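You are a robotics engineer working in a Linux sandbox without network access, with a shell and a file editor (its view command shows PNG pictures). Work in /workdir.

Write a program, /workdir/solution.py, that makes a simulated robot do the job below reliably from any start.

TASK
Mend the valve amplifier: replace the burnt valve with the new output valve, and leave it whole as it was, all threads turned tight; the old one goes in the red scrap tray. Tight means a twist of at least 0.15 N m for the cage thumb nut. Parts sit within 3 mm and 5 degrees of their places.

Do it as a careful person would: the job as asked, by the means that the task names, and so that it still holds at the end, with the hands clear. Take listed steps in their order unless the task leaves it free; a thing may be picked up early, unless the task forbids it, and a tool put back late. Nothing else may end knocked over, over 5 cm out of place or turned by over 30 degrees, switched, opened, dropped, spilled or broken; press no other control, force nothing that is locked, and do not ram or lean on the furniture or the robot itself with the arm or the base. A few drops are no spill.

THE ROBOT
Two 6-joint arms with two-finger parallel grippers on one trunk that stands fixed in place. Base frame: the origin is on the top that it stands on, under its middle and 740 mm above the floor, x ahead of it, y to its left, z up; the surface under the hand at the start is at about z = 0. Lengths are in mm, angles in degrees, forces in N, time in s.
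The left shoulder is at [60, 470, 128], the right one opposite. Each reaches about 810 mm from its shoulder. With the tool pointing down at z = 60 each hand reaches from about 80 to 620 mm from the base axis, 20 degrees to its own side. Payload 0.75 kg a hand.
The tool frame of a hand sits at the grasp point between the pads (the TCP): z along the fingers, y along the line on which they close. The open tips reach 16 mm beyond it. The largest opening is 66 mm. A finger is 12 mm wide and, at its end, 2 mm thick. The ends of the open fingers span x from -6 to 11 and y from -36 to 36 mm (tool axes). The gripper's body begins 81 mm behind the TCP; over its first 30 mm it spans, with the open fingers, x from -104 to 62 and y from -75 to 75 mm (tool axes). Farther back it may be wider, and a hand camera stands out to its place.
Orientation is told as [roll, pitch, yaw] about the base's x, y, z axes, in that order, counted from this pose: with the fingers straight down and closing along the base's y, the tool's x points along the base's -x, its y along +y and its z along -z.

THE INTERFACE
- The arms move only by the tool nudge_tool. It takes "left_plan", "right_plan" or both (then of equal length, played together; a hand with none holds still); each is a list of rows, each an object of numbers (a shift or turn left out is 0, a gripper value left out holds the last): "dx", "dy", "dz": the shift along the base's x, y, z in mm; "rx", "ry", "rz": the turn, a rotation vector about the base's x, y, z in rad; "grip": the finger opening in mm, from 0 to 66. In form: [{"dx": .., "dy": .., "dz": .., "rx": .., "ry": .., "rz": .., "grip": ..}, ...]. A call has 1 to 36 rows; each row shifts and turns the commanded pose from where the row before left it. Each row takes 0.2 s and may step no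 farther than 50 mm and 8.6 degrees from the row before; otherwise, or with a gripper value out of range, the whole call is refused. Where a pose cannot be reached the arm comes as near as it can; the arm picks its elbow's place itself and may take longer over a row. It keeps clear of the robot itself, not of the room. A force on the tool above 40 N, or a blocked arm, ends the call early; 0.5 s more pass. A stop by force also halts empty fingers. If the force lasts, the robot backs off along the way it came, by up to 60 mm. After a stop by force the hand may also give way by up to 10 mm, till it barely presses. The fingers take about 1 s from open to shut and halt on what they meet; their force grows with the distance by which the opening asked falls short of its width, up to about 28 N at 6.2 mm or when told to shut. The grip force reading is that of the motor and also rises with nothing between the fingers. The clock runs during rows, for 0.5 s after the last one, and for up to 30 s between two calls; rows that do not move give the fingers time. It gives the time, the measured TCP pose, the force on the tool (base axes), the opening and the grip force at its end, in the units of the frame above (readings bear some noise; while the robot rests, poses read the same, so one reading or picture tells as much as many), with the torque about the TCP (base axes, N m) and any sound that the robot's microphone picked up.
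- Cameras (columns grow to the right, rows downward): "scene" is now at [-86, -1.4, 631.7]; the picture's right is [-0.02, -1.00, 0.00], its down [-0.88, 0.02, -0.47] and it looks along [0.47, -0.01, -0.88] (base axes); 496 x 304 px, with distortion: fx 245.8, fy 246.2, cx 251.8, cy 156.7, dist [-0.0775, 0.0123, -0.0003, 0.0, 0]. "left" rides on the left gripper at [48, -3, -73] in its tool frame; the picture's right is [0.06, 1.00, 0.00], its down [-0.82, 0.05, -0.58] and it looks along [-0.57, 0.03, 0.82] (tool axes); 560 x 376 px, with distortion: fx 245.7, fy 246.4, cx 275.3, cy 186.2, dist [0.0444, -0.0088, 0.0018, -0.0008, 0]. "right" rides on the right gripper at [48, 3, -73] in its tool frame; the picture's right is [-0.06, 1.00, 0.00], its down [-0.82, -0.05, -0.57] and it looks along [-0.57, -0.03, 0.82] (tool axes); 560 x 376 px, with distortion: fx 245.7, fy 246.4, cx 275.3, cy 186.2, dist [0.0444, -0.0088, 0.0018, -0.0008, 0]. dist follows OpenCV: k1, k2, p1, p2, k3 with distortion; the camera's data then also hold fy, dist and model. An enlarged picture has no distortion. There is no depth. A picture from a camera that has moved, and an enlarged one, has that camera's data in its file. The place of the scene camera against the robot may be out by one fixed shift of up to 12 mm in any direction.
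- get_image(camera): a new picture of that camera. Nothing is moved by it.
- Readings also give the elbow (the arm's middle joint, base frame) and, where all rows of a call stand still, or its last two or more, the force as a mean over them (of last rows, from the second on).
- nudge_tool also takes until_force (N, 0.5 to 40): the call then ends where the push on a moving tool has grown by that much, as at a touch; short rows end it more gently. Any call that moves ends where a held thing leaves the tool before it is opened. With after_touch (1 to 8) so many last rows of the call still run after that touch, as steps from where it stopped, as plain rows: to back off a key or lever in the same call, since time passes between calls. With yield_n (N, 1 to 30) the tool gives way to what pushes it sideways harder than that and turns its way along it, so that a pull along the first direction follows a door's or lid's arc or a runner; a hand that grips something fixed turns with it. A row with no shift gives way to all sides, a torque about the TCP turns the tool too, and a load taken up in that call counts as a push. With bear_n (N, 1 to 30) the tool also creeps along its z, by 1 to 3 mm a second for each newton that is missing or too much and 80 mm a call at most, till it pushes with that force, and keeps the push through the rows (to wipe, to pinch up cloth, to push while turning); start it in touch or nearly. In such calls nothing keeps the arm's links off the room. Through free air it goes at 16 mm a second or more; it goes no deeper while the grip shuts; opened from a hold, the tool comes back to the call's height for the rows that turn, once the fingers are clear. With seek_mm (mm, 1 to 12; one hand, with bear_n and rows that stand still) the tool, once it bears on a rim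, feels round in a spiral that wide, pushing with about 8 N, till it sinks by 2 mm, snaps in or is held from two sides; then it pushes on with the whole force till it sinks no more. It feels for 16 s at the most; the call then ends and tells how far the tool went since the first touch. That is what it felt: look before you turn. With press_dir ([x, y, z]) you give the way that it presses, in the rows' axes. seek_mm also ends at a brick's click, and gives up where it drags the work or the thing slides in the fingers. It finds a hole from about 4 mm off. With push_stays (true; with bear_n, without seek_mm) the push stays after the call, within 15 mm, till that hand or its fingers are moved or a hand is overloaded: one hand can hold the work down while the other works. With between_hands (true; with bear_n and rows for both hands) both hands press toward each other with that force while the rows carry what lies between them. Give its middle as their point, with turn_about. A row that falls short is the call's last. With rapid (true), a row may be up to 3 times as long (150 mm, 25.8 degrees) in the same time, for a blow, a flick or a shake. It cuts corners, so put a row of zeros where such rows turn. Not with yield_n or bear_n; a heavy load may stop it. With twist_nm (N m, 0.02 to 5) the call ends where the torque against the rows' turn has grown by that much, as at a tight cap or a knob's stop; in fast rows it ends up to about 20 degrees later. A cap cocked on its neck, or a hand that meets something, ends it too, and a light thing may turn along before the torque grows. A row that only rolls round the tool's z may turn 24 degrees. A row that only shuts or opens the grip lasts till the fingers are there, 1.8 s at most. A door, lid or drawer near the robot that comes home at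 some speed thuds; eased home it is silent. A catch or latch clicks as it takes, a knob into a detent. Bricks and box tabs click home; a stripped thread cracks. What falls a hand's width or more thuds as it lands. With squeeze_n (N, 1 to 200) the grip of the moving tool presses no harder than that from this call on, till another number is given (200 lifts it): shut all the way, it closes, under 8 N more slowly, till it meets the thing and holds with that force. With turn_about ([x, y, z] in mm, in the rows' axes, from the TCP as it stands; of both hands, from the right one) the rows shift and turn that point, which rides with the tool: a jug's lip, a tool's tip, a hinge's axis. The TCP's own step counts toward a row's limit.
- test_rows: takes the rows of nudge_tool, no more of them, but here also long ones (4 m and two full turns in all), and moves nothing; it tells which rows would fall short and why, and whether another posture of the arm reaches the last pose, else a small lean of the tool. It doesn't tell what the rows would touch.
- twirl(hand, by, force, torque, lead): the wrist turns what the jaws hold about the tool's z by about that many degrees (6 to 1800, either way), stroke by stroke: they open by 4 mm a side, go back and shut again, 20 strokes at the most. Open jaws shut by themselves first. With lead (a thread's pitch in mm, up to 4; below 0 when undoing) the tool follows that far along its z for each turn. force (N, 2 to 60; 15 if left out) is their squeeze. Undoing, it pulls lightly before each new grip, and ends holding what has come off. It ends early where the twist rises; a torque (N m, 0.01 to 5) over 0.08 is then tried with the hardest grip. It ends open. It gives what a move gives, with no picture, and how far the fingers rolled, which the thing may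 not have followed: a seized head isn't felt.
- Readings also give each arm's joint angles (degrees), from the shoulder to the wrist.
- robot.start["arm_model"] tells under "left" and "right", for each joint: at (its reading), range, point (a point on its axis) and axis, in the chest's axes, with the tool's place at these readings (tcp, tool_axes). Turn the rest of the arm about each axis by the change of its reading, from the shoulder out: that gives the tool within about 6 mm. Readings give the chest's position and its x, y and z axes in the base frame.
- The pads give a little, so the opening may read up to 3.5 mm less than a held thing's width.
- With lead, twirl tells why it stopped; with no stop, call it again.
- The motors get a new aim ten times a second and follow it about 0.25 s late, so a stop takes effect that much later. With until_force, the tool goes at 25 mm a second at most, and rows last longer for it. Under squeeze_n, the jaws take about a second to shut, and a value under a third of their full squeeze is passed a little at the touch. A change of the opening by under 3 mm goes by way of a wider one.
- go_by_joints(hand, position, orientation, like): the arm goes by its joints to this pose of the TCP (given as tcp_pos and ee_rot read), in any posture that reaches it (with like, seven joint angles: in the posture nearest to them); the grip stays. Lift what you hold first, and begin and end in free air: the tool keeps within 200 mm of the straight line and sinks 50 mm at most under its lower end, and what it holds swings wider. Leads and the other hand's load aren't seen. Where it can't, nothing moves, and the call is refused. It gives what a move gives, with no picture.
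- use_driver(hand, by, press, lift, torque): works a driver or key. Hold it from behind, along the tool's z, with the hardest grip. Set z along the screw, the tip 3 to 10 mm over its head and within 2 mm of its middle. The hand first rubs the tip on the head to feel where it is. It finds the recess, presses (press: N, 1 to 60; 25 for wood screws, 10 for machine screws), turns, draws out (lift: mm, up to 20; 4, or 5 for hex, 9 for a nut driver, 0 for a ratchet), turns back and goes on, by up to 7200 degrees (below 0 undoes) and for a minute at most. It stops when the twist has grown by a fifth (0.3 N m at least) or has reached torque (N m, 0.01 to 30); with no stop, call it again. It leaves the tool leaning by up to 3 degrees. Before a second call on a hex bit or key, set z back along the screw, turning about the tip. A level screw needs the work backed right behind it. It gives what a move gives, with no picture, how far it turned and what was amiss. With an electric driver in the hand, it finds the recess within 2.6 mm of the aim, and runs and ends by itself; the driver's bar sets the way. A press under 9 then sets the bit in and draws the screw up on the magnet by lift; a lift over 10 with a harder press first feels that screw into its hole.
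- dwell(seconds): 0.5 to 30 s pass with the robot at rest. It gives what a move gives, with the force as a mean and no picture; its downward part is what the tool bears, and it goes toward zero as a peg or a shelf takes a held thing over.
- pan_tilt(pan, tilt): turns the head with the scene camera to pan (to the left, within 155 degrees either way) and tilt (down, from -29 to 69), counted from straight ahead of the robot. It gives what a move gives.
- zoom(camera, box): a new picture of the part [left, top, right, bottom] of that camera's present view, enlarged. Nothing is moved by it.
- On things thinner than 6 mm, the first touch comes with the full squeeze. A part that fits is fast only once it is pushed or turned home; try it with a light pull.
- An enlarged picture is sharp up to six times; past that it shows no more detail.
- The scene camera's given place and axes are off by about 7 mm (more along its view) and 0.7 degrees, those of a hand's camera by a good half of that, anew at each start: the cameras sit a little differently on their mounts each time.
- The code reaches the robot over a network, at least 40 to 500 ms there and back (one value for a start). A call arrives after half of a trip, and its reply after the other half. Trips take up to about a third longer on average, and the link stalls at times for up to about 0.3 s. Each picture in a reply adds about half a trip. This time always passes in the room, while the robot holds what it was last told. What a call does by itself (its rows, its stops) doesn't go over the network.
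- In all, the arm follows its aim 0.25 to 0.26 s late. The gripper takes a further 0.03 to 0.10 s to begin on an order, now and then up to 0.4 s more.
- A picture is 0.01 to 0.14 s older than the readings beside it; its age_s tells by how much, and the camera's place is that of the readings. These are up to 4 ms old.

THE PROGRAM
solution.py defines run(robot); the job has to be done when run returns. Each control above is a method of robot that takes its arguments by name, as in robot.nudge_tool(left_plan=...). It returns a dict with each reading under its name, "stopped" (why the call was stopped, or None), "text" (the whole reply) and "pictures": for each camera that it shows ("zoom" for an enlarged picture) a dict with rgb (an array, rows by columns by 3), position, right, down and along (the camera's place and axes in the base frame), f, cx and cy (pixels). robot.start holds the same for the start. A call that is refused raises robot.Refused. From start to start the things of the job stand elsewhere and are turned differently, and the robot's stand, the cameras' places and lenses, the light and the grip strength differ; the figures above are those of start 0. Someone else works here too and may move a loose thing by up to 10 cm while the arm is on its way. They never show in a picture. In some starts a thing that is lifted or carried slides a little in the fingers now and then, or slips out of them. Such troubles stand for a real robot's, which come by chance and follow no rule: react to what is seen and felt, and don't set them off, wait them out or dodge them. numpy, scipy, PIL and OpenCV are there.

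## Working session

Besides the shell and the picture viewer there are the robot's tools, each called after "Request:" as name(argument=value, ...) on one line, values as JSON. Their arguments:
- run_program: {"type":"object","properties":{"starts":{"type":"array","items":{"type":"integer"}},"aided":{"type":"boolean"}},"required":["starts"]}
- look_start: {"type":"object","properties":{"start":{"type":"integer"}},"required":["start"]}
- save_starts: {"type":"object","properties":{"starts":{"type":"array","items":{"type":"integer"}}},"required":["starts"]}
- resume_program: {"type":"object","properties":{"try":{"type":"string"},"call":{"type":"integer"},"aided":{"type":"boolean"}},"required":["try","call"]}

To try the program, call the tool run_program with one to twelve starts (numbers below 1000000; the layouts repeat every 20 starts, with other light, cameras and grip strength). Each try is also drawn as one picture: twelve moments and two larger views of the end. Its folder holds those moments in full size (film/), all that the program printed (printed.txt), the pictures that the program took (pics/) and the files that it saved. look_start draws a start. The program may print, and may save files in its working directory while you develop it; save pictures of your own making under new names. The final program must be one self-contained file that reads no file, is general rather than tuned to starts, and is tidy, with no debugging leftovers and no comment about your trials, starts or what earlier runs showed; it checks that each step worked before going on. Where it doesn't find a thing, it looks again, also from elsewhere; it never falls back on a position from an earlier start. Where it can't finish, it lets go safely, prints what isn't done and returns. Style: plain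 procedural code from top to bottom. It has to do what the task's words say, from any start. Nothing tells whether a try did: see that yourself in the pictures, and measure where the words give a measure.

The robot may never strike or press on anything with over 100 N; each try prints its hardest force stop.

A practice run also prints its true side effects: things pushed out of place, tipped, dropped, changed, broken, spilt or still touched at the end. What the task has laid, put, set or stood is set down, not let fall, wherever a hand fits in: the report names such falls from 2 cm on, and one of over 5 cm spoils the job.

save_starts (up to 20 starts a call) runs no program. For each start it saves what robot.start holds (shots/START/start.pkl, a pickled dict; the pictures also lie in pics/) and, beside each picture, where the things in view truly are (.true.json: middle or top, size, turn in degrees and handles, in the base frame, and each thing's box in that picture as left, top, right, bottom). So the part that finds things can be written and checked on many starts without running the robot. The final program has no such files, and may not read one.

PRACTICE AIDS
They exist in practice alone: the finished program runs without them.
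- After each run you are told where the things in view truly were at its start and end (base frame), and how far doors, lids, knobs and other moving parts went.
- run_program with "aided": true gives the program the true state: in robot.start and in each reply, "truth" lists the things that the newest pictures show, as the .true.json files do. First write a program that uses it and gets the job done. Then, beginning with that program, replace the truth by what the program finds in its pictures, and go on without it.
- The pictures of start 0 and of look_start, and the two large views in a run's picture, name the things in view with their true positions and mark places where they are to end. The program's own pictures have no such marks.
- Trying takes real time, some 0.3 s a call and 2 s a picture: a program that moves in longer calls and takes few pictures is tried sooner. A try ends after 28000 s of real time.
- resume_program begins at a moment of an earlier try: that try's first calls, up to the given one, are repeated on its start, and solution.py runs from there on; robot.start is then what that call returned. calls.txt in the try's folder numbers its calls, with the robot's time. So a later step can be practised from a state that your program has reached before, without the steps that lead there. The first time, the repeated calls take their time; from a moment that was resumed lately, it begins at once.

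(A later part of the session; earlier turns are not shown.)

Request:
run_program(starts=[900,902,904,905,907,909,910,912,913,915,918,919])

```text
start 900: the program ran to its end; ended at 769 s after 349 calls; force stops 0; side effects: none; picture: runs/066_start900/film.png
truly, at the start (base frame, mm): valve cage middle [252.0, 50.0, 104.0], turned -90.0 degrees; output valve middle [252.0, 104.0, 100.0], turned -90.0 degrees; output valve middle [135.0, -181.0, 43.0], turned 143.0 degrees; rectifier valve middle [252.0, -4.0, 100.0], turned -90.0 degrees; cage thumb nut middle [252.0, 172.0, 68.0], turned -90.0 degrees; cage thumb nut middle [252.0, -72.0, 68.0], turned -90.0 degrees; burnt valve middle [252.0, 50.0, 100.0], turned -90.0 degrees; red scrap tray top [345.0, -225.0, 4.0], turned -90.0 degrees; amplifier chassis middle [293.0, 50.0, 62.0], turned -90.0 degrees; scrap tray middle [345.0, -225.0, 17.0], turned -90.0 degrees; valve holder middle [235.0, -270.0, 10.0], turned 0.0 degrees; leaflet middle [595.0, 81.0, 133.0], turned -95.0 degrees
truly, at the end (base frame, mm): valve cage middle [252.0, 50.0, 104.0], turned -90.0 degrees; output valve middle [252.0, 104.0, 100.0], turned -90.0 degrees; output valve middle [252.0, 50.0, 100.0], turned -89.0 degrees; rectifier valve middle [252.0, -4.0, 100.0], turned -90.0 degrees; cage thumb nut middle [252.0, 172.0, 67.0], turned -72.0 degrees; cage thumb nut middle [252.0, -72.0, 67.0], turned -48.0 degrees; burnt valve middle [345.0, -220.0, 19.0], turned 170.0 degrees; red scrap tray top [345.0, -225.0, 4.0], turned -90.0 degrees; valve holder middle [235.0, -270.0, 10.0], turned 0.0 degrees; scrap tray middle [345.0, -225.0, 17.0], turned -90.0 degrees; amplifier chassis middle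 [293.0, 50.0, 62.0], turned -90.0 degrees; leaflet middle [595.0, 81.0, 133.0], turned -95.0 degrees
The amplifier is mended.

start 902: the program ran to its end; ended at 1074 s after 496 calls; force stops 0; side effects: none; picture: runs/066_start902/film.png
truly, at the start (base frame, mm): valve cage middle [202.0, 100.0, 104.0], turned -90.0 degrees; output valve middle [202.0, 154.0, 100.0], turned -90.0 degrees; output valve middle [42.0, 138.0, 43.0], turned 111.0 degrees; rectifier valve middle [202.0, 46.0, 100.0], turned -90.0 degrees; cage thumb nut middle [202.0, 222.0, 68.0], turned -90.0 degrees; cage thumb nut middle [202.0, -22.0, 68.0], turned -90.0 degrees; burnt valve middle [202.0, 100.0, 100.0], turned -90.0 degrees; red scrap tray top [295.0, -175.0, 4.0], turned -90.0 degrees; amplifier chassis middle [243.0, 100.0, 62.0], turned -90.0 degrees; valve holder middle [185.0, -220.0, 10.0], turned 0.0 degrees; leaflet middle [524.0, 91.0, 133.0], turned -86.0 degrees; scrap tray middle [295.0, -175.0, 17.0], turned -90.0 degrees
truly, at the end (base frame, mm): valve cage middle [202.0, 101.0, 104.0], turned -90.0 degrees; output valve middle [202.0, 154.0, 100.0], turned -90.0 degrees; output valve middle [202.0, 100.0, 100.0], turned -90.0 degrees; rectifier valve middle [202.0, 46.0, 100.0], turned -90.0 degrees; cage thumb nut middle [202.0, 222.0, 67.0], turned -14.0 degrees; cage thumb nut middle [202.0, -22.0, 67.0], turned 91.0 degrees; burnt valve middle [300.0, -171.0, 19.0], turned 6.0 degrees; red scrap tray top [295.0, -175.0, 4.0], turned -90.0 degrees; valve holder middle [185.0, -220.0, 10.0], turned 0.0 degrees; scrap tray middle [295.0, -175.0, 17.0], turned -90.0 degrees; amplifier chassis middle [243.0, 100.0, 62.0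], turned -90.0 degrees; leaflet middle [524.0, 91.0, 133.0], turned -86.0 degrees
undoing the thumb nuts: the right nut slipped out of the fingers
putting the thumb nuts on: the left nut does not take the thread
The amplifier is mended.

start 904: the program ran to its end; ended at 788 s after 332 calls; force stops 0; side effects: none; picture: runs/066_start904/film.png
truly, at the start (base frame, mm): valve cage middle [202.0, 100.0, 104.0], turned -90.0 degrees; output valve middle [202.0, 154.0, 100.0], turned -90.0 degrees; output valve middle [60.0, 93.0, 43.0], turned -83.0 degrees; rectifier valve middle [202.0, 46.0, 100.0], turned -90.0 degrees; cage thumb nut middle [202.0, 222.0, 68.0], turned -90.0 degrees; cage thumb nut middle [202.0, -22.0, 68.0], turned -90.0 degrees; burnt valve middle [202.0, 100.0, 100.0], turned -90.0 degrees; red scrap tray top [295.0, -175.0, 4.0], turned -90.0 degrees; amplifier chassis middle [243.0, 100.0, 62.0], turned -90.0 degrees; leaflet middle [520.0, 64.0, 133.0], turned -82.0 degrees; valve holder middle [185.0, -220.0, 10.0], turned 0.0 degrees; scrap tray middle [295.0, -175.0, 17.0], turned -90.0 degrees
truly, at the end (base frame, mm): valve cage middle [202.0, 99.0, 104.0], turned -90.0 degrees; output valve middle [202.0, 154.0, 100.0], turned -90.0 degrees; output valve middle [202.0, 100.0, 100.0], turned -90.0 degrees; rectifier valve middle [202.0, 46.0, 100.0], turned -90.0 degrees; cage thumb nut middle [202.0, 222.0, 67.0], turned 53.0 degrees; cage thumb nut middle [202.0, -22.0, 67.0], turned -41.0 degrees; burnt valve middle [296.0, -181.0, 19.0], turned -11.0 degrees; red scrap tray top [295.0, -175.0, 4.0], turned -90.0 degrees; valve holder middle [185.0, -220.0, 10.0], turned 0.0 degrees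; scrap tray middle [295.0, -175.0, 17.0], turned -90.0 degrees; amplifier chassis middle [243.0, 100.0, 62.0], turned -90.0 degrees; leaflet middle [520.0, 64.0, 133.0], turned -82.0 degrees
The amplifier is mended.

start 905: the program ran to its end; ended at 779 s after 363 calls; force stops 0; side effects: none; picture: runs/066_start905/film.png
truly, at the start (base frame, mm): valve cage middle [252.0, 50.0, 104.0], turned -90.0 degrees; output valve middle [252.0, 104.0, 100.0], turned -90.0 degrees; output valve middle [92.0, -113.0, 43.0], turned 174.0 degrees; rectifier valve middle [252.0, -4.0, 100.0], turned -90.0 degrees; cage thumb nut middle [252.0, 172.0, 68.0], turned -90.0 degrees; cage thumb nut middle [252.0, -72.0, 68.0], turned -90.0 degrees; burnt valve middle [252.0, 50.0, 100.0], turned -90.0 degrees; red scrap tray top [345.0, -225.0, 4.0], turned -90.0 degrees; amplifier chassis middle [293.0, 50.0, 62.0], turned -90.0 degrees; scrap tray middle [345.0, -225.0, 17.0], turned -90.0 degrees; valve holder middle [235.0, -270.0, 10.0], turned 0.0 degrees; leaflet middle [588.0, 145.0, 133.0], turned -85.0 degrees
truly, at the end (base frame, mm): valve cage middle [252.0, 51.0, 104.0], turned -90.0 degrees; output valve middle [252.0, 104.0, 100.0], turned -90.0 degrees; output valve middle [252.0, 50.0, 100.0], turned -90.0 degrees; rectifier valve middle [252.0, -4.0, 100.0], turned -90.0 degrees; cage thumb nut middle [252.0, 172.0, 67.0], turned -72.0 degrees; cage thumb nut middle [252.0, -72.0, 67.0], turned 167.0 degrees; burnt valve middle [344.0, -222.0, 19.0], turned 170.0 degrees; red scrap tray top [345.0, -225.0, 4.0], turned -90.0 degrees; valve holder middle [235.0, -270.0, 10.0], turned 0.0 degrees; scrap tray middle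 [345.0, -225.0, 17.0], turned -90.0 degrees; amplifier chassis middle [293.0, 50.0, 62.0], turned -90.0 degrees; leaflet middle [588.0, 145.0, 133.0], turned -85.0 degrees
The amplifier is mended.

start 907: the program ran to its end; ended at 792 s after 339 calls; force stops 0; side effects: none; picture: runs/066_start907/film.png
truly, at the start (base frame, mm): valve cage middle [152.0, 0.0, 104.0], turned -90.0 degrees; output valve middle [152.0, 54.0, 100.0], turned -90.0 degrees; output valve middle [41.0, -135.0, 43.0], turned 90.0 degrees; rectifier valve middle [152.0, -54.0, 100.0], turned -90.0 degrees; cage thumb nut middle [152.0, 122.0, 68.0], turned -90.0 degrees; cage thumb nut middle [152.0, -122.0, 68.0], turned -90.0 degrees; burnt valve middle [152.0, 0.0, 100.0], turned -90.0 degrees; red scrap tray top [245.0, -275.0, 4.0], turned -90.0 degrees; scrap tray middle [245.0, -275.0, 17.0], turned -90.0 degrees; valve holder middle [135.0, -320.0, 10.0], turned 0.0 degrees; amplifier chassis middle [193.0, 0.0, 62.0], turned -90.0 degrees; leaflet middle [454.0, 48.0, 133.0], turned -77.0 degrees
truly, at the end (base frame, mm): valve cage middle [152.0, 0.0, 104.0], turned -90.0 degrees; output valve middle [152.0, 54.0, 100.0], turned -90.0 degrees; output valve middle [152.0, 0.0, 100.0], turned -90.0 degrees; rectifier valve middle [152.0, -54.0, 100.0], turned -90.0 degrees; cage thumb nut middle [152.0, 122.0, 67.0], turned -62.0 degrees; cage thumb nut middle [152.0, -122.0, 67.0], turned -21.0 degrees; burnt valve middle [237.0, -272.0, 19.0], turned -6.0 degrees; red scrap tray top [245.0, -275.0, 4.0], turned -90.0 degrees; scrap tray middle [245.0, -275.0, 17.0], turned -90.0 degrees; valve holder middle [135.0, -320.0, 10.0],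 turned 0.0 degrees; leaflet middle [454.0, 48.0, 133.0], turned -77.0 degrees; amplifier chassis middle [193.0, 0.0, 62.0], turned -90.0 degrees
The amplifier is mended.

start 909: the program ran to its end; ended at 807 s after 368 calls; force stops 0; side effects: none; picture: runs/066_start909/film.png
truly, at the start (base frame, mm): valve cage middle [152.0, 50.0, 104.0], turned -90.0 degrees; output valve middle [152.0, 104.0, 100.0], turned -90.0 degrees; output valve middle [41.0, 115.0, 43.0], turned 72.0 degrees; rectifier valve middle [152.0, -4.0, 100.0], turned -90.0 degrees; cage thumb nut middle [152.0, 172.0, 68.0], turned -90.0 degrees; cage thumb nut middle [152.0, -72.0, 68.0], turned -90.0 degrees; burnt valve middle [152.0, 50.0, 100.0], turned -90.0 degrees; red scrap tray top [245.0, -225.0, 4.0], turned -90.0 degrees; leaflet middle [430.0, 23.0, 133.0], turned -86.0 degrees; amplifier chassis middle [193.0, 50.0, 62.0], turned -90.0 degrees; scrap tray middle [245.0, -225.0, 17.0], turned -90.0 degrees; valve holder middle [135.0, -270.0, 10.0], turned 0.0 degrees
truly, at the end (base frame, mm): valve cage middle [152.0, 50.0, 104.0], turned -90.0 degrees; output valve middle [152.0, 104.0, 100.0], turned -90.0 degrees; output valve middle [152.0, 50.0, 100.0], turned -90.0 degrees; rectifier valve middle [152.0, -4.0, 100.0], turned -90.0 degrees; cage thumb nut middle [152.0, 172.0, 67.0], turned -109.0 degrees; cage thumb nut middle [152.0, -72.0, 67.0], turned -28.0 degrees; burnt valve middle [240.0, -229.0, 20.0], turned -175.0 degrees; red scrap tray top [245.0, -225.0, 4.0], turned -90.0 degrees; scrap tray middle [245.0, -225.0, 17.0], turned -90.0 degrees; valve holder middle [135.0, -270.0, 10.0], turned 0.0 degrees; amplifier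 chassis middle [193.0, 50.0, 62.0], turned -90.0 degrees; leaflet middle [430.0, 23.0, 133.0], turned -86.0 degrees
putting the thumb nuts on: the right nut is not where it was
The amplifier is mended.

start 910: the program ran to its end; ended at 803 s after 369 calls; force stops 0; side effects: none; picture: runs/066_start910/film.png
truly, at the start (base frame, mm): valve cage middle [252.0, 50.0, 104.0], turned -90.0 degrees; output valve middle [252.0, 104.0, 100.0], turned -90.0 degrees; output valve middle [109.0, 129.0, 43.0], turned 42.0 degrees; rectifier valve middle [252.0, -4.0, 100.0], turned -90.0 degrees; cage thumb nut middle [252.0, 172.0, 68.0], turned -90.0 degrees; cage thumb nut middle [252.0, -72.0, 68.0], turned -90.0 degrees; burnt valve middle [252.0, 50.0, 100.0], turned -90.0 degrees; red scrap tray top [345.0, -225.0, 4.0], turned -90.0 degrees; amplifier chassis middle [293.0, 50.0, 62.0], turned -90.0 degrees; scrap tray middle [345.0, -225.0, 17.0], turned -90.0 degrees; leaflet middle [540.0, 30.0, 133.0], turned -97.0 degrees; valve holder middle [235.0, -270.0, 10.0], turned 0.0 degrees
truly, at the end (base frame, mm): valve cage middle [252.0, 50.0, 104.0], turned -90.0 degrees; output valve middle [252.0, 104.0, 100.0], turned -90.0 degrees; output valve middle [252.0, 50.0, 100.0], turned -90.0 degrees; rectifier valve middle [252.0, -4.0, 100.0], turned -90.0 degrees; cage thumb nut middle [252.0, 172.0, 67.0], turned 3.0 degrees; cage thumb nut middle [252.0, -72.0, 67.0], turned -12.0 degrees; burnt valve middle [344.0, -218.0, 19.0], turned 170.0 degrees; red scrap tray top [345.0, -225.0, 4.0], turned -90.0 degrees; valve holder middle [235.0, -270.0, 10.0], turned 0.0 degrees; scrap tray middle [345.0, -225.0, 17.0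], turned -90.0 degrees; amplifier chassis middle [293.0, 50.0, 62.0], turned -90.0 degrees
The amplifier is mended.

start 912: the program ran to its end; ended at 846 s after 398 calls; force stops 0; side effects: none; picture: runs/066_start912/film.png
truly, at the start (base frame, mm): valve cage middle [252.0, 50.0, 104.0], turned -90.0 degrees; output valve middle [252.0, 104.0, 100.0], turned -90.0 degrees; output valve middle [105.0, -190.0, 43.0], turned 177.0 degrees; rectifier valve middle [252.0, -4.0, 100.0], turned -90.0 degrees; cage thumb nut middle [252.0, 172.0, 68.0], turned -90.0 degrees; cage thumb nut middle [252.0, -72.0, 68.0], turned -90.0 degrees; burnt valve middle [252.0, 50.0, 100.0], turned -90.0 degrees; red scrap tray top [345.0, -225.0, 4.0], turned -90.0 degrees; amplifier chassis middle [293.0, 50.0, 62.0], turned -90.0 degrees; scrap tray middle [345.0, -225.0, 17.0], turned -90.0 degrees; valve holder middle [235.0, -270.0, 10.0], turned 0.0 degrees; leaflet middle [569.0, 173.0, 133.0], turned -76.0 degrees
truly, at the end (base frame, mm): valve cage middle [252.0, 51.0, 104.0], turned -90.0 degrees; output valve middle [252.0, 104.0, 100.0], turned -90.0 degrees; output valve middle [252.0, 50.0, 100.0], turned -91.0 degrees; rectifier valve middle [252.0, -4.0, 100.0], turned -90.0 degrees; cage thumb nut middle [252.0, 172.0, 67.0], turned 0.0 degrees; cage thumb nut middle [252.0, -72.0, 67.0], turned 133.0 degrees; burnt valve middle [346.0, -219.0, 19.0], turned 170.0 degrees; red scrap tray top [345.0, -225.0, 4.0], turned -90.0 degrees; valve holder middle [235.0, -270.0, 10.0], turned 0.0 degrees; scrap tray middle [345.0, -225.0, 17.0], turned -90.0 degrees; amplifier chassis middle [293.0, 50.0, 62.0], turned -90.0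 degrees; leaflet middle [569.0, 173.0, 133.0], turned -76.0 degrees
The amplifier is mended.

start 913: the program ran to its end; ended at 1034 s after 542 calls; force stops 0; side effects: none; picture: runs/066_start913/film.png
truly, at the start (base frame, mm): valve cage middle [252.0, 100.0, 104.0], turned -90.0 degrees; output valve middle [252.0, 154.0, 100.0], turned -90.0 degrees; output valve middle [116.0, -114.0, 43.0], turned 74.0 degrees; rectifier valve middle [252.0, 46.0, 100.0], turned -90.0 degrees; cage thumb nut middle [252.0, 222.0, 68.0], turned -90.0 degrees; cage thumb nut middle [252.0, -22.0, 68.0], turned -90.0 degrees; burnt valve middle [252.0, 100.0, 100.0], turned -90.0 degrees; red scrap tray top [345.0, -175.0, 4.0], turned -90.0 degrees; amplifier chassis middle [293.0, 100.0, 62.0], turned -90.0 degrees; scrap tray middle [345.0, -175.0, 17.0], turned -90.0 degrees; valve holder middle [235.0, -220.0, 10.0], turned 0.0 degrees; leaflet middle [557.0, 191.0, 133.0], turned -106.0 degrees
truly, at the end (base frame, mm): valve cage middle [252.0, 100.0, 104.0], turned -90.0 degrees; output valve middle [252.0, 154.0, 100.0], turned -90.0 degrees; output valve middle [252.0, 100.0, 100.0], turned -90.0 degrees; rectifier valve middle [252.0, 46.0, 100.0], turned -90.0 degrees; cage thumb nut middle [252.0, 222.0, 67.0], turned -111.0 degrees; cage thumb nut middle [252.0, -22.0, 67.0], turned -24.0 degrees; burnt valve middle [350.0, -170.0, 19.0], turned 11.0 degrees; red scrap tray top [345.0, -175.0, 4.0], turned -90.0 degrees; valve holder middle [235.0, -220.0, 10.0], turned 0.0 degrees; amplifier chassis middle [293.0, 100.0, 62.0], turned -90.0 degrees; scrap tray middle [345.0, -175.0, 17.0], turned -90.0 degrees; leaflet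 middle [557.0, 191.0, 133.0], turned -106.0 degrees
fitting the new valve: the amplifier is not where it was
fitting the new valve: the right hand cannot reach
fitting the new valve: the right hand cannot reach
putting the cage back: the cage is not where it was
putting the thumb nuts on: the right nut has slid in the fingers
The amplifier is mended.

start 915: the program ran to its end; ended at 1005 s after 438 calls; force stops 1, the hardest at 40 N; side effects: none; picture: runs/066_start915/film.png
truly, at the start (base frame, mm): valve cage middle [152.0, 100.0, 104.0], turned -90.0 degrees; output valve middle [152.0, 154.0, 100.0], turned -90.0 degrees; output valve middle [63.0, 90.0, 43.0], turned -73.0 degrees; rectifier valve middle [152.0, 46.0, 100.0], turned -90.0 degrees; cage thumb nut middle [152.0, 222.0, 68.0], turned -90.0 degrees; cage thumb nut middle [152.0, -22.0, 68.0], turned -90.0 degrees; burnt valve middle [152.0, 100.0, 100.0], turned -90.0 degrees; red scrap tray top [245.0, -175.0, 4.0], turned -90.0 degrees; leaflet middle [422.0, 226.0, 133.0], turned -97.0 degrees; amplifier chassis middle [193.0, 100.0, 62.0], turned -90.0 degrees; valve holder middle [135.0, -220.0, 10.0], turned 0.0 degrees; scrap tray middle [245.0, -175.0, 17.0], turned -90.0 degrees
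truly, at the end (base frame, mm): valve cage middle [153.0, 100.0, 104.0], turned -90.0 degrees; output valve middle [152.0, 154.0, 100.0], turned -88.0 degrees; output valve middle [152.0, 100.0, 100.0], turned -91.0 degrees; rectifier valve middle [152.0, 46.0, 100.0], turned -89.0 degrees; cage thumb nut middle [152.0, 222.0, 67.0], turned -134.0 degrees; cage thumb nut middle [152.0, -22.0, 67.0], turned -35.0 degrees; burnt valve middle [246.0, -179.0, 19.0], turned -10.0 degrees; red scrap tray top [245.0, -175.0, 4.0], turned -90.0 degrees; leaflet middle [422.0, 226.0, 133.0], turned -97.0 degrees; scrap tray middle [245.0, -175.0, 17.0], turned -90.0 degrees; valve holder middle [135.0, -220.0, 10.0], turned 0.0 degrees; amplifier chassis middle [193.0, 100.0, 62.0], turned -90.0 degrees
putting the cage back: stopped in row 14 (left hand): the force on the tool passed its limit at 40 N (the readings are from after the stop); the commanded pose is now the measured one
The amplifier is mended.

start 918: the program ran to its end; ended at 1053 s after 404 calls; force stops 0; side effects: none; picture: runs/066_start918/film.png
truly, at the start (base frame, mm): valve cage middle [252.0, 100.0, 104.0], turned -90.0 degrees; output valve middle [252.0, 154.0, 100.0], turned -90.0 degrees; output valve middle [106.0, -61.0, 15.0], turned -172.0 degrees; rectifier valve middle [252.0, 46.0, 100.0], turned -90.0 degrees; cage thumb nut middle [252.0, 222.0, 68.0], turned -90.0 degrees; cage thumb nut middle [252.0, -22.0, 68.0], turned -90.0 degrees; burnt valve middle [252.0, 100.0, 100.0], turned -90.0 degrees; red scrap tray top [345.0, -175.0, 4.0], turned -90.0 degrees; amplifier chassis middle [293.0, 100.0, 62.0], turned -90.0 degrees; scrap tray middle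 [345.0, -175.0, 17.0], turned -90.0 degrees; leaflet middle [540.0, 152.0, 133.0], turned -81.0 degrees; valve holder middle [143.0, -224.0, 10.0], turned 10.0 degrees
truly, at the end (base frame, mm): valve cage middle [252.0, 101.0, 104.0], turned -90.0 degrees; output valve middle [252.0, 154.0, 100.0], turned -90.0 degrees; output valve middle [252.0, 100.0, 100.0], turned -90.0 degrees; rectifier valve middle [252.0, 46.0, 100.0], turned -90.0 degrees; cage thumb nut middle [252.0, 222.0, 67.0], turned -38.0 degrees; cage thumb nut middle [252.0, -22.0, 67.0], turned 156.0 degrees; burnt valve middle [343.0, -172.0, 19.0], turned 168.0 degrees; red scrap tray top [345.0, -175.0, 4.0], turned -90.0 degrees; valve holder middle [143.0, -224.0, 10.0], turned 10.0 degrees; scrap tray middle [345.0, -175.0, 17.0], turned -90.0 degrees; amplifier chassis middle [293.0, 100.0, 62.0], turned -90.0 degrees; leaflet middle [540.0, 152.0, 133.0], turned -81.0 degrees
The amplifier is mended.

start 919: the program ran to its end; ended at 884 s after 371 calls; force stops 0; side effects: none; picture: runs/066_start919/film.png
truly, at the start (base frame, mm): valve cage middle [152.0, 50.0, 104.0], turned -90.0 degrees; output valve middle [152.0, 104.0, 100.0], turned -90.0 degrees; output valve middle [28.0, -116.0, 43.0], turned 137.0 degrees; rectifier valve middle [152.0, -4.0, 100.0], turned -90.0 degrees; cage thumb nut middle [152.0, 172.0, 68.0], turned -90.0 degrees; cage thumb nut middle [152.0, -72.0, 68.0], turned -90.0 degrees; burnt valve middle [152.0, 50.0, 100.0], turned -90.0 degrees; red scrap tray top [245.0, -225.0, 4.0], turned -90.0 degrees; amplifier chassis middle [193.0, 50.0, 62.0], turned -90.0 degrees; scrap tray middle [245.0, -225.0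, 17.0], turned -90.0 degrees; leaflet middle [486.0, 145.0, 133.0], turned -99.0 degrees; valve holder middle [135.0, -270.0, 10.0], turned 0.0 degrees
truly, at the end (base frame, mm): valve cage middle [152.0, 50.0, 104.0], turned -90.0 degrees; output valve middle [152.0, 104.0, 100.0], turned -90.0 degrees; output valve middle [152.0, 50.0, 100.0], turned -90.0 degrees; rectifier valve middle [152.0, -4.0, 100.0], turned -90.0 degrees; cage thumb nut middle [152.0, 172.0, 67.0], turned -109.0 degrees; cage thumb nut middle [152.0, -72.0, 67.0], turned -7.0 degrees; burnt valve middle [244.0, -236.0, 19.0], turned 10.0 degrees; red scrap tray top [245.0, -225.0, 4.0], turned -90.0 degrees; scrap tray middle [245.0, -225.0, 17.0], turned -90.0 degrees; valve holder middle [135.0, -270.0, 10.0], turned 0.0 degrees; leaflet middle [486.0, 145.0, 133.0], turned -99.0 degrees; amplifier chassis middle [193.0, 50.0, 62.0], turned -90.0 degrees
The amplifier is mended.
```

```bash
cd /workdir; cmp solution.py /tmp/final_c.py && cmp solution.py runs/066_start915/solution.py && echo same; cat > /tmp/v7.py <<'E'
import cv2,glob,numpy as np
ims=[]
for d in sorted(glob.glob('/workdir/runs/066_*')):
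    p=sorted(glob.glob(d+'/pics/*scene*.png'))[-1]
    im=cv2.resize(cv2.imread(p)[20:240,90:420],None,fx=1.4,fy=1.4,interpolation=cv2.INTER_CUBIC)
    cv2.putText(im,d[-3:],(6,24),0,.8,(0,255,255),2); ims.append(im)
cv2.imwrite('/tmp/m.png',np.vstack([np.hstack(ims[k:k+4]) for k in (0,4,8)]))
E
python3 /tmp/v7.py; grep -n -i "stop" runs/066_start915/calls.txt | head -3; ls runs/066_start915/pics | wc -l
```

```text
same
246
```

View /tmp/m.png

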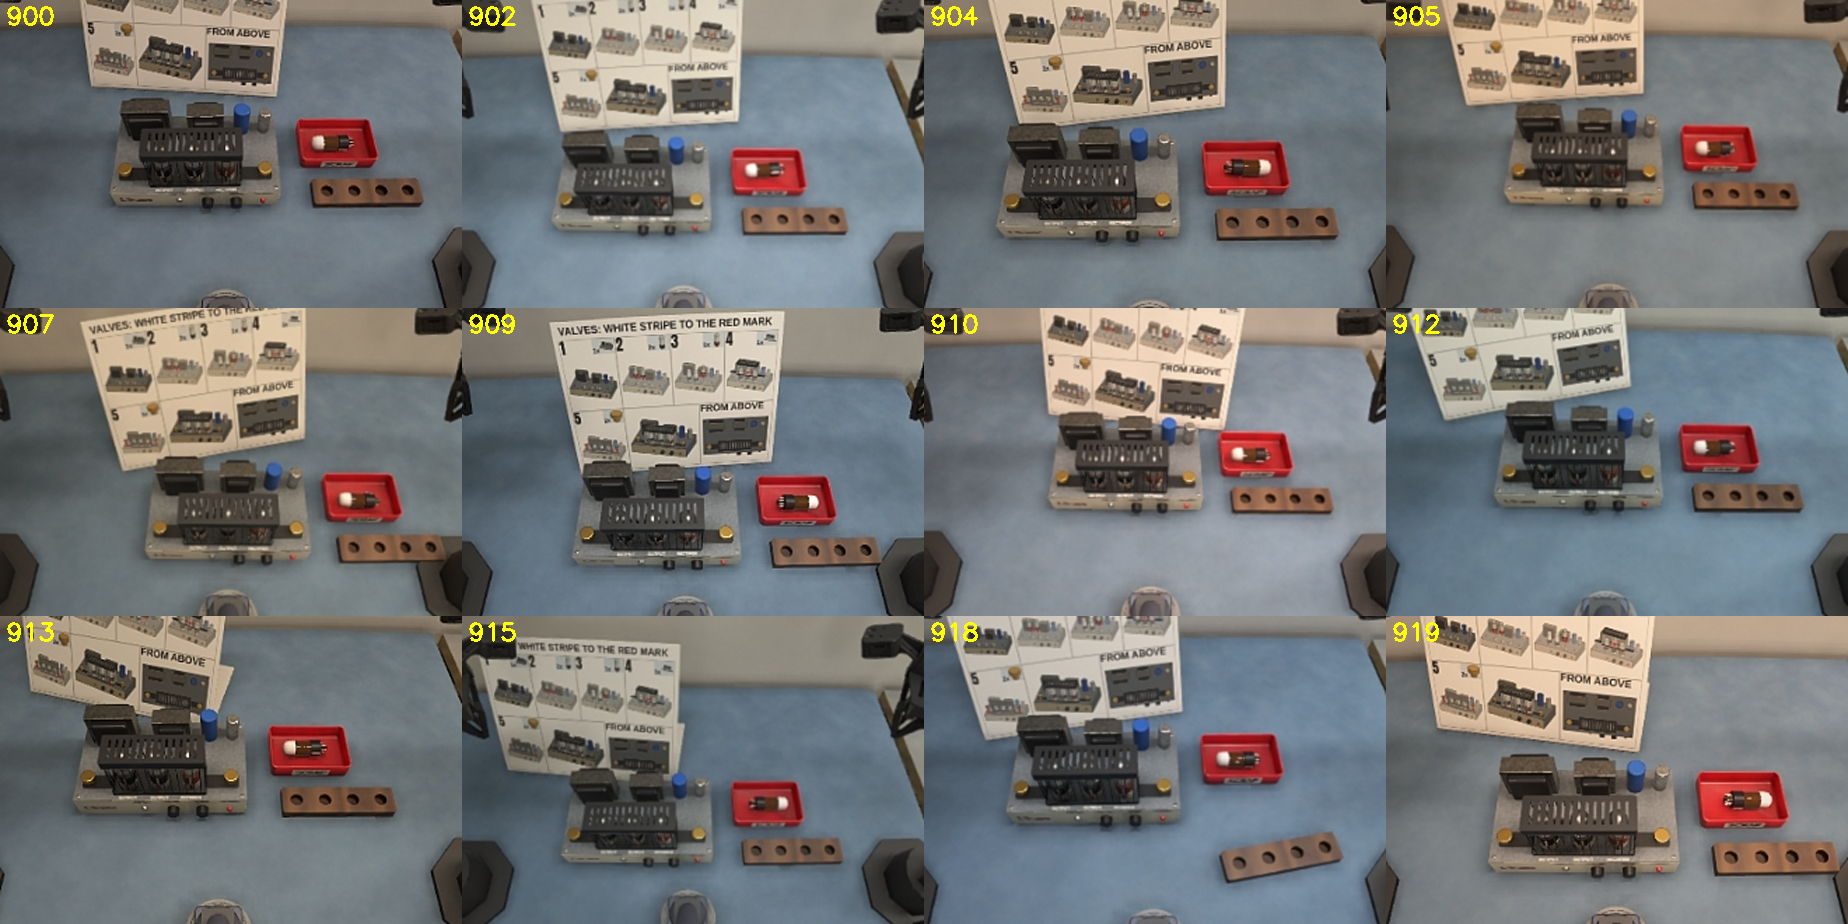

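View /workdir/runs/066_start915/film.png

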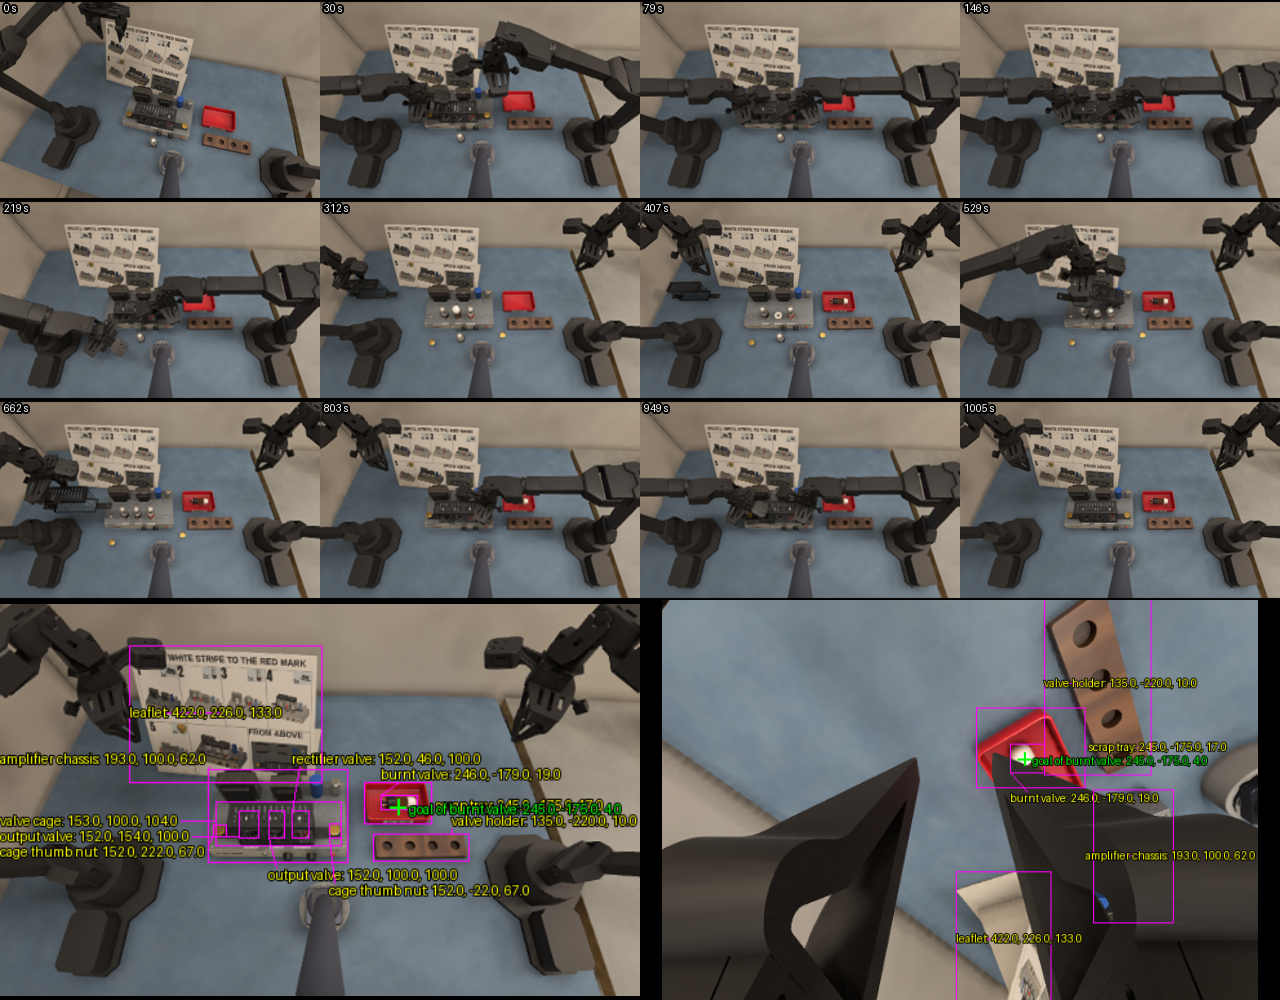

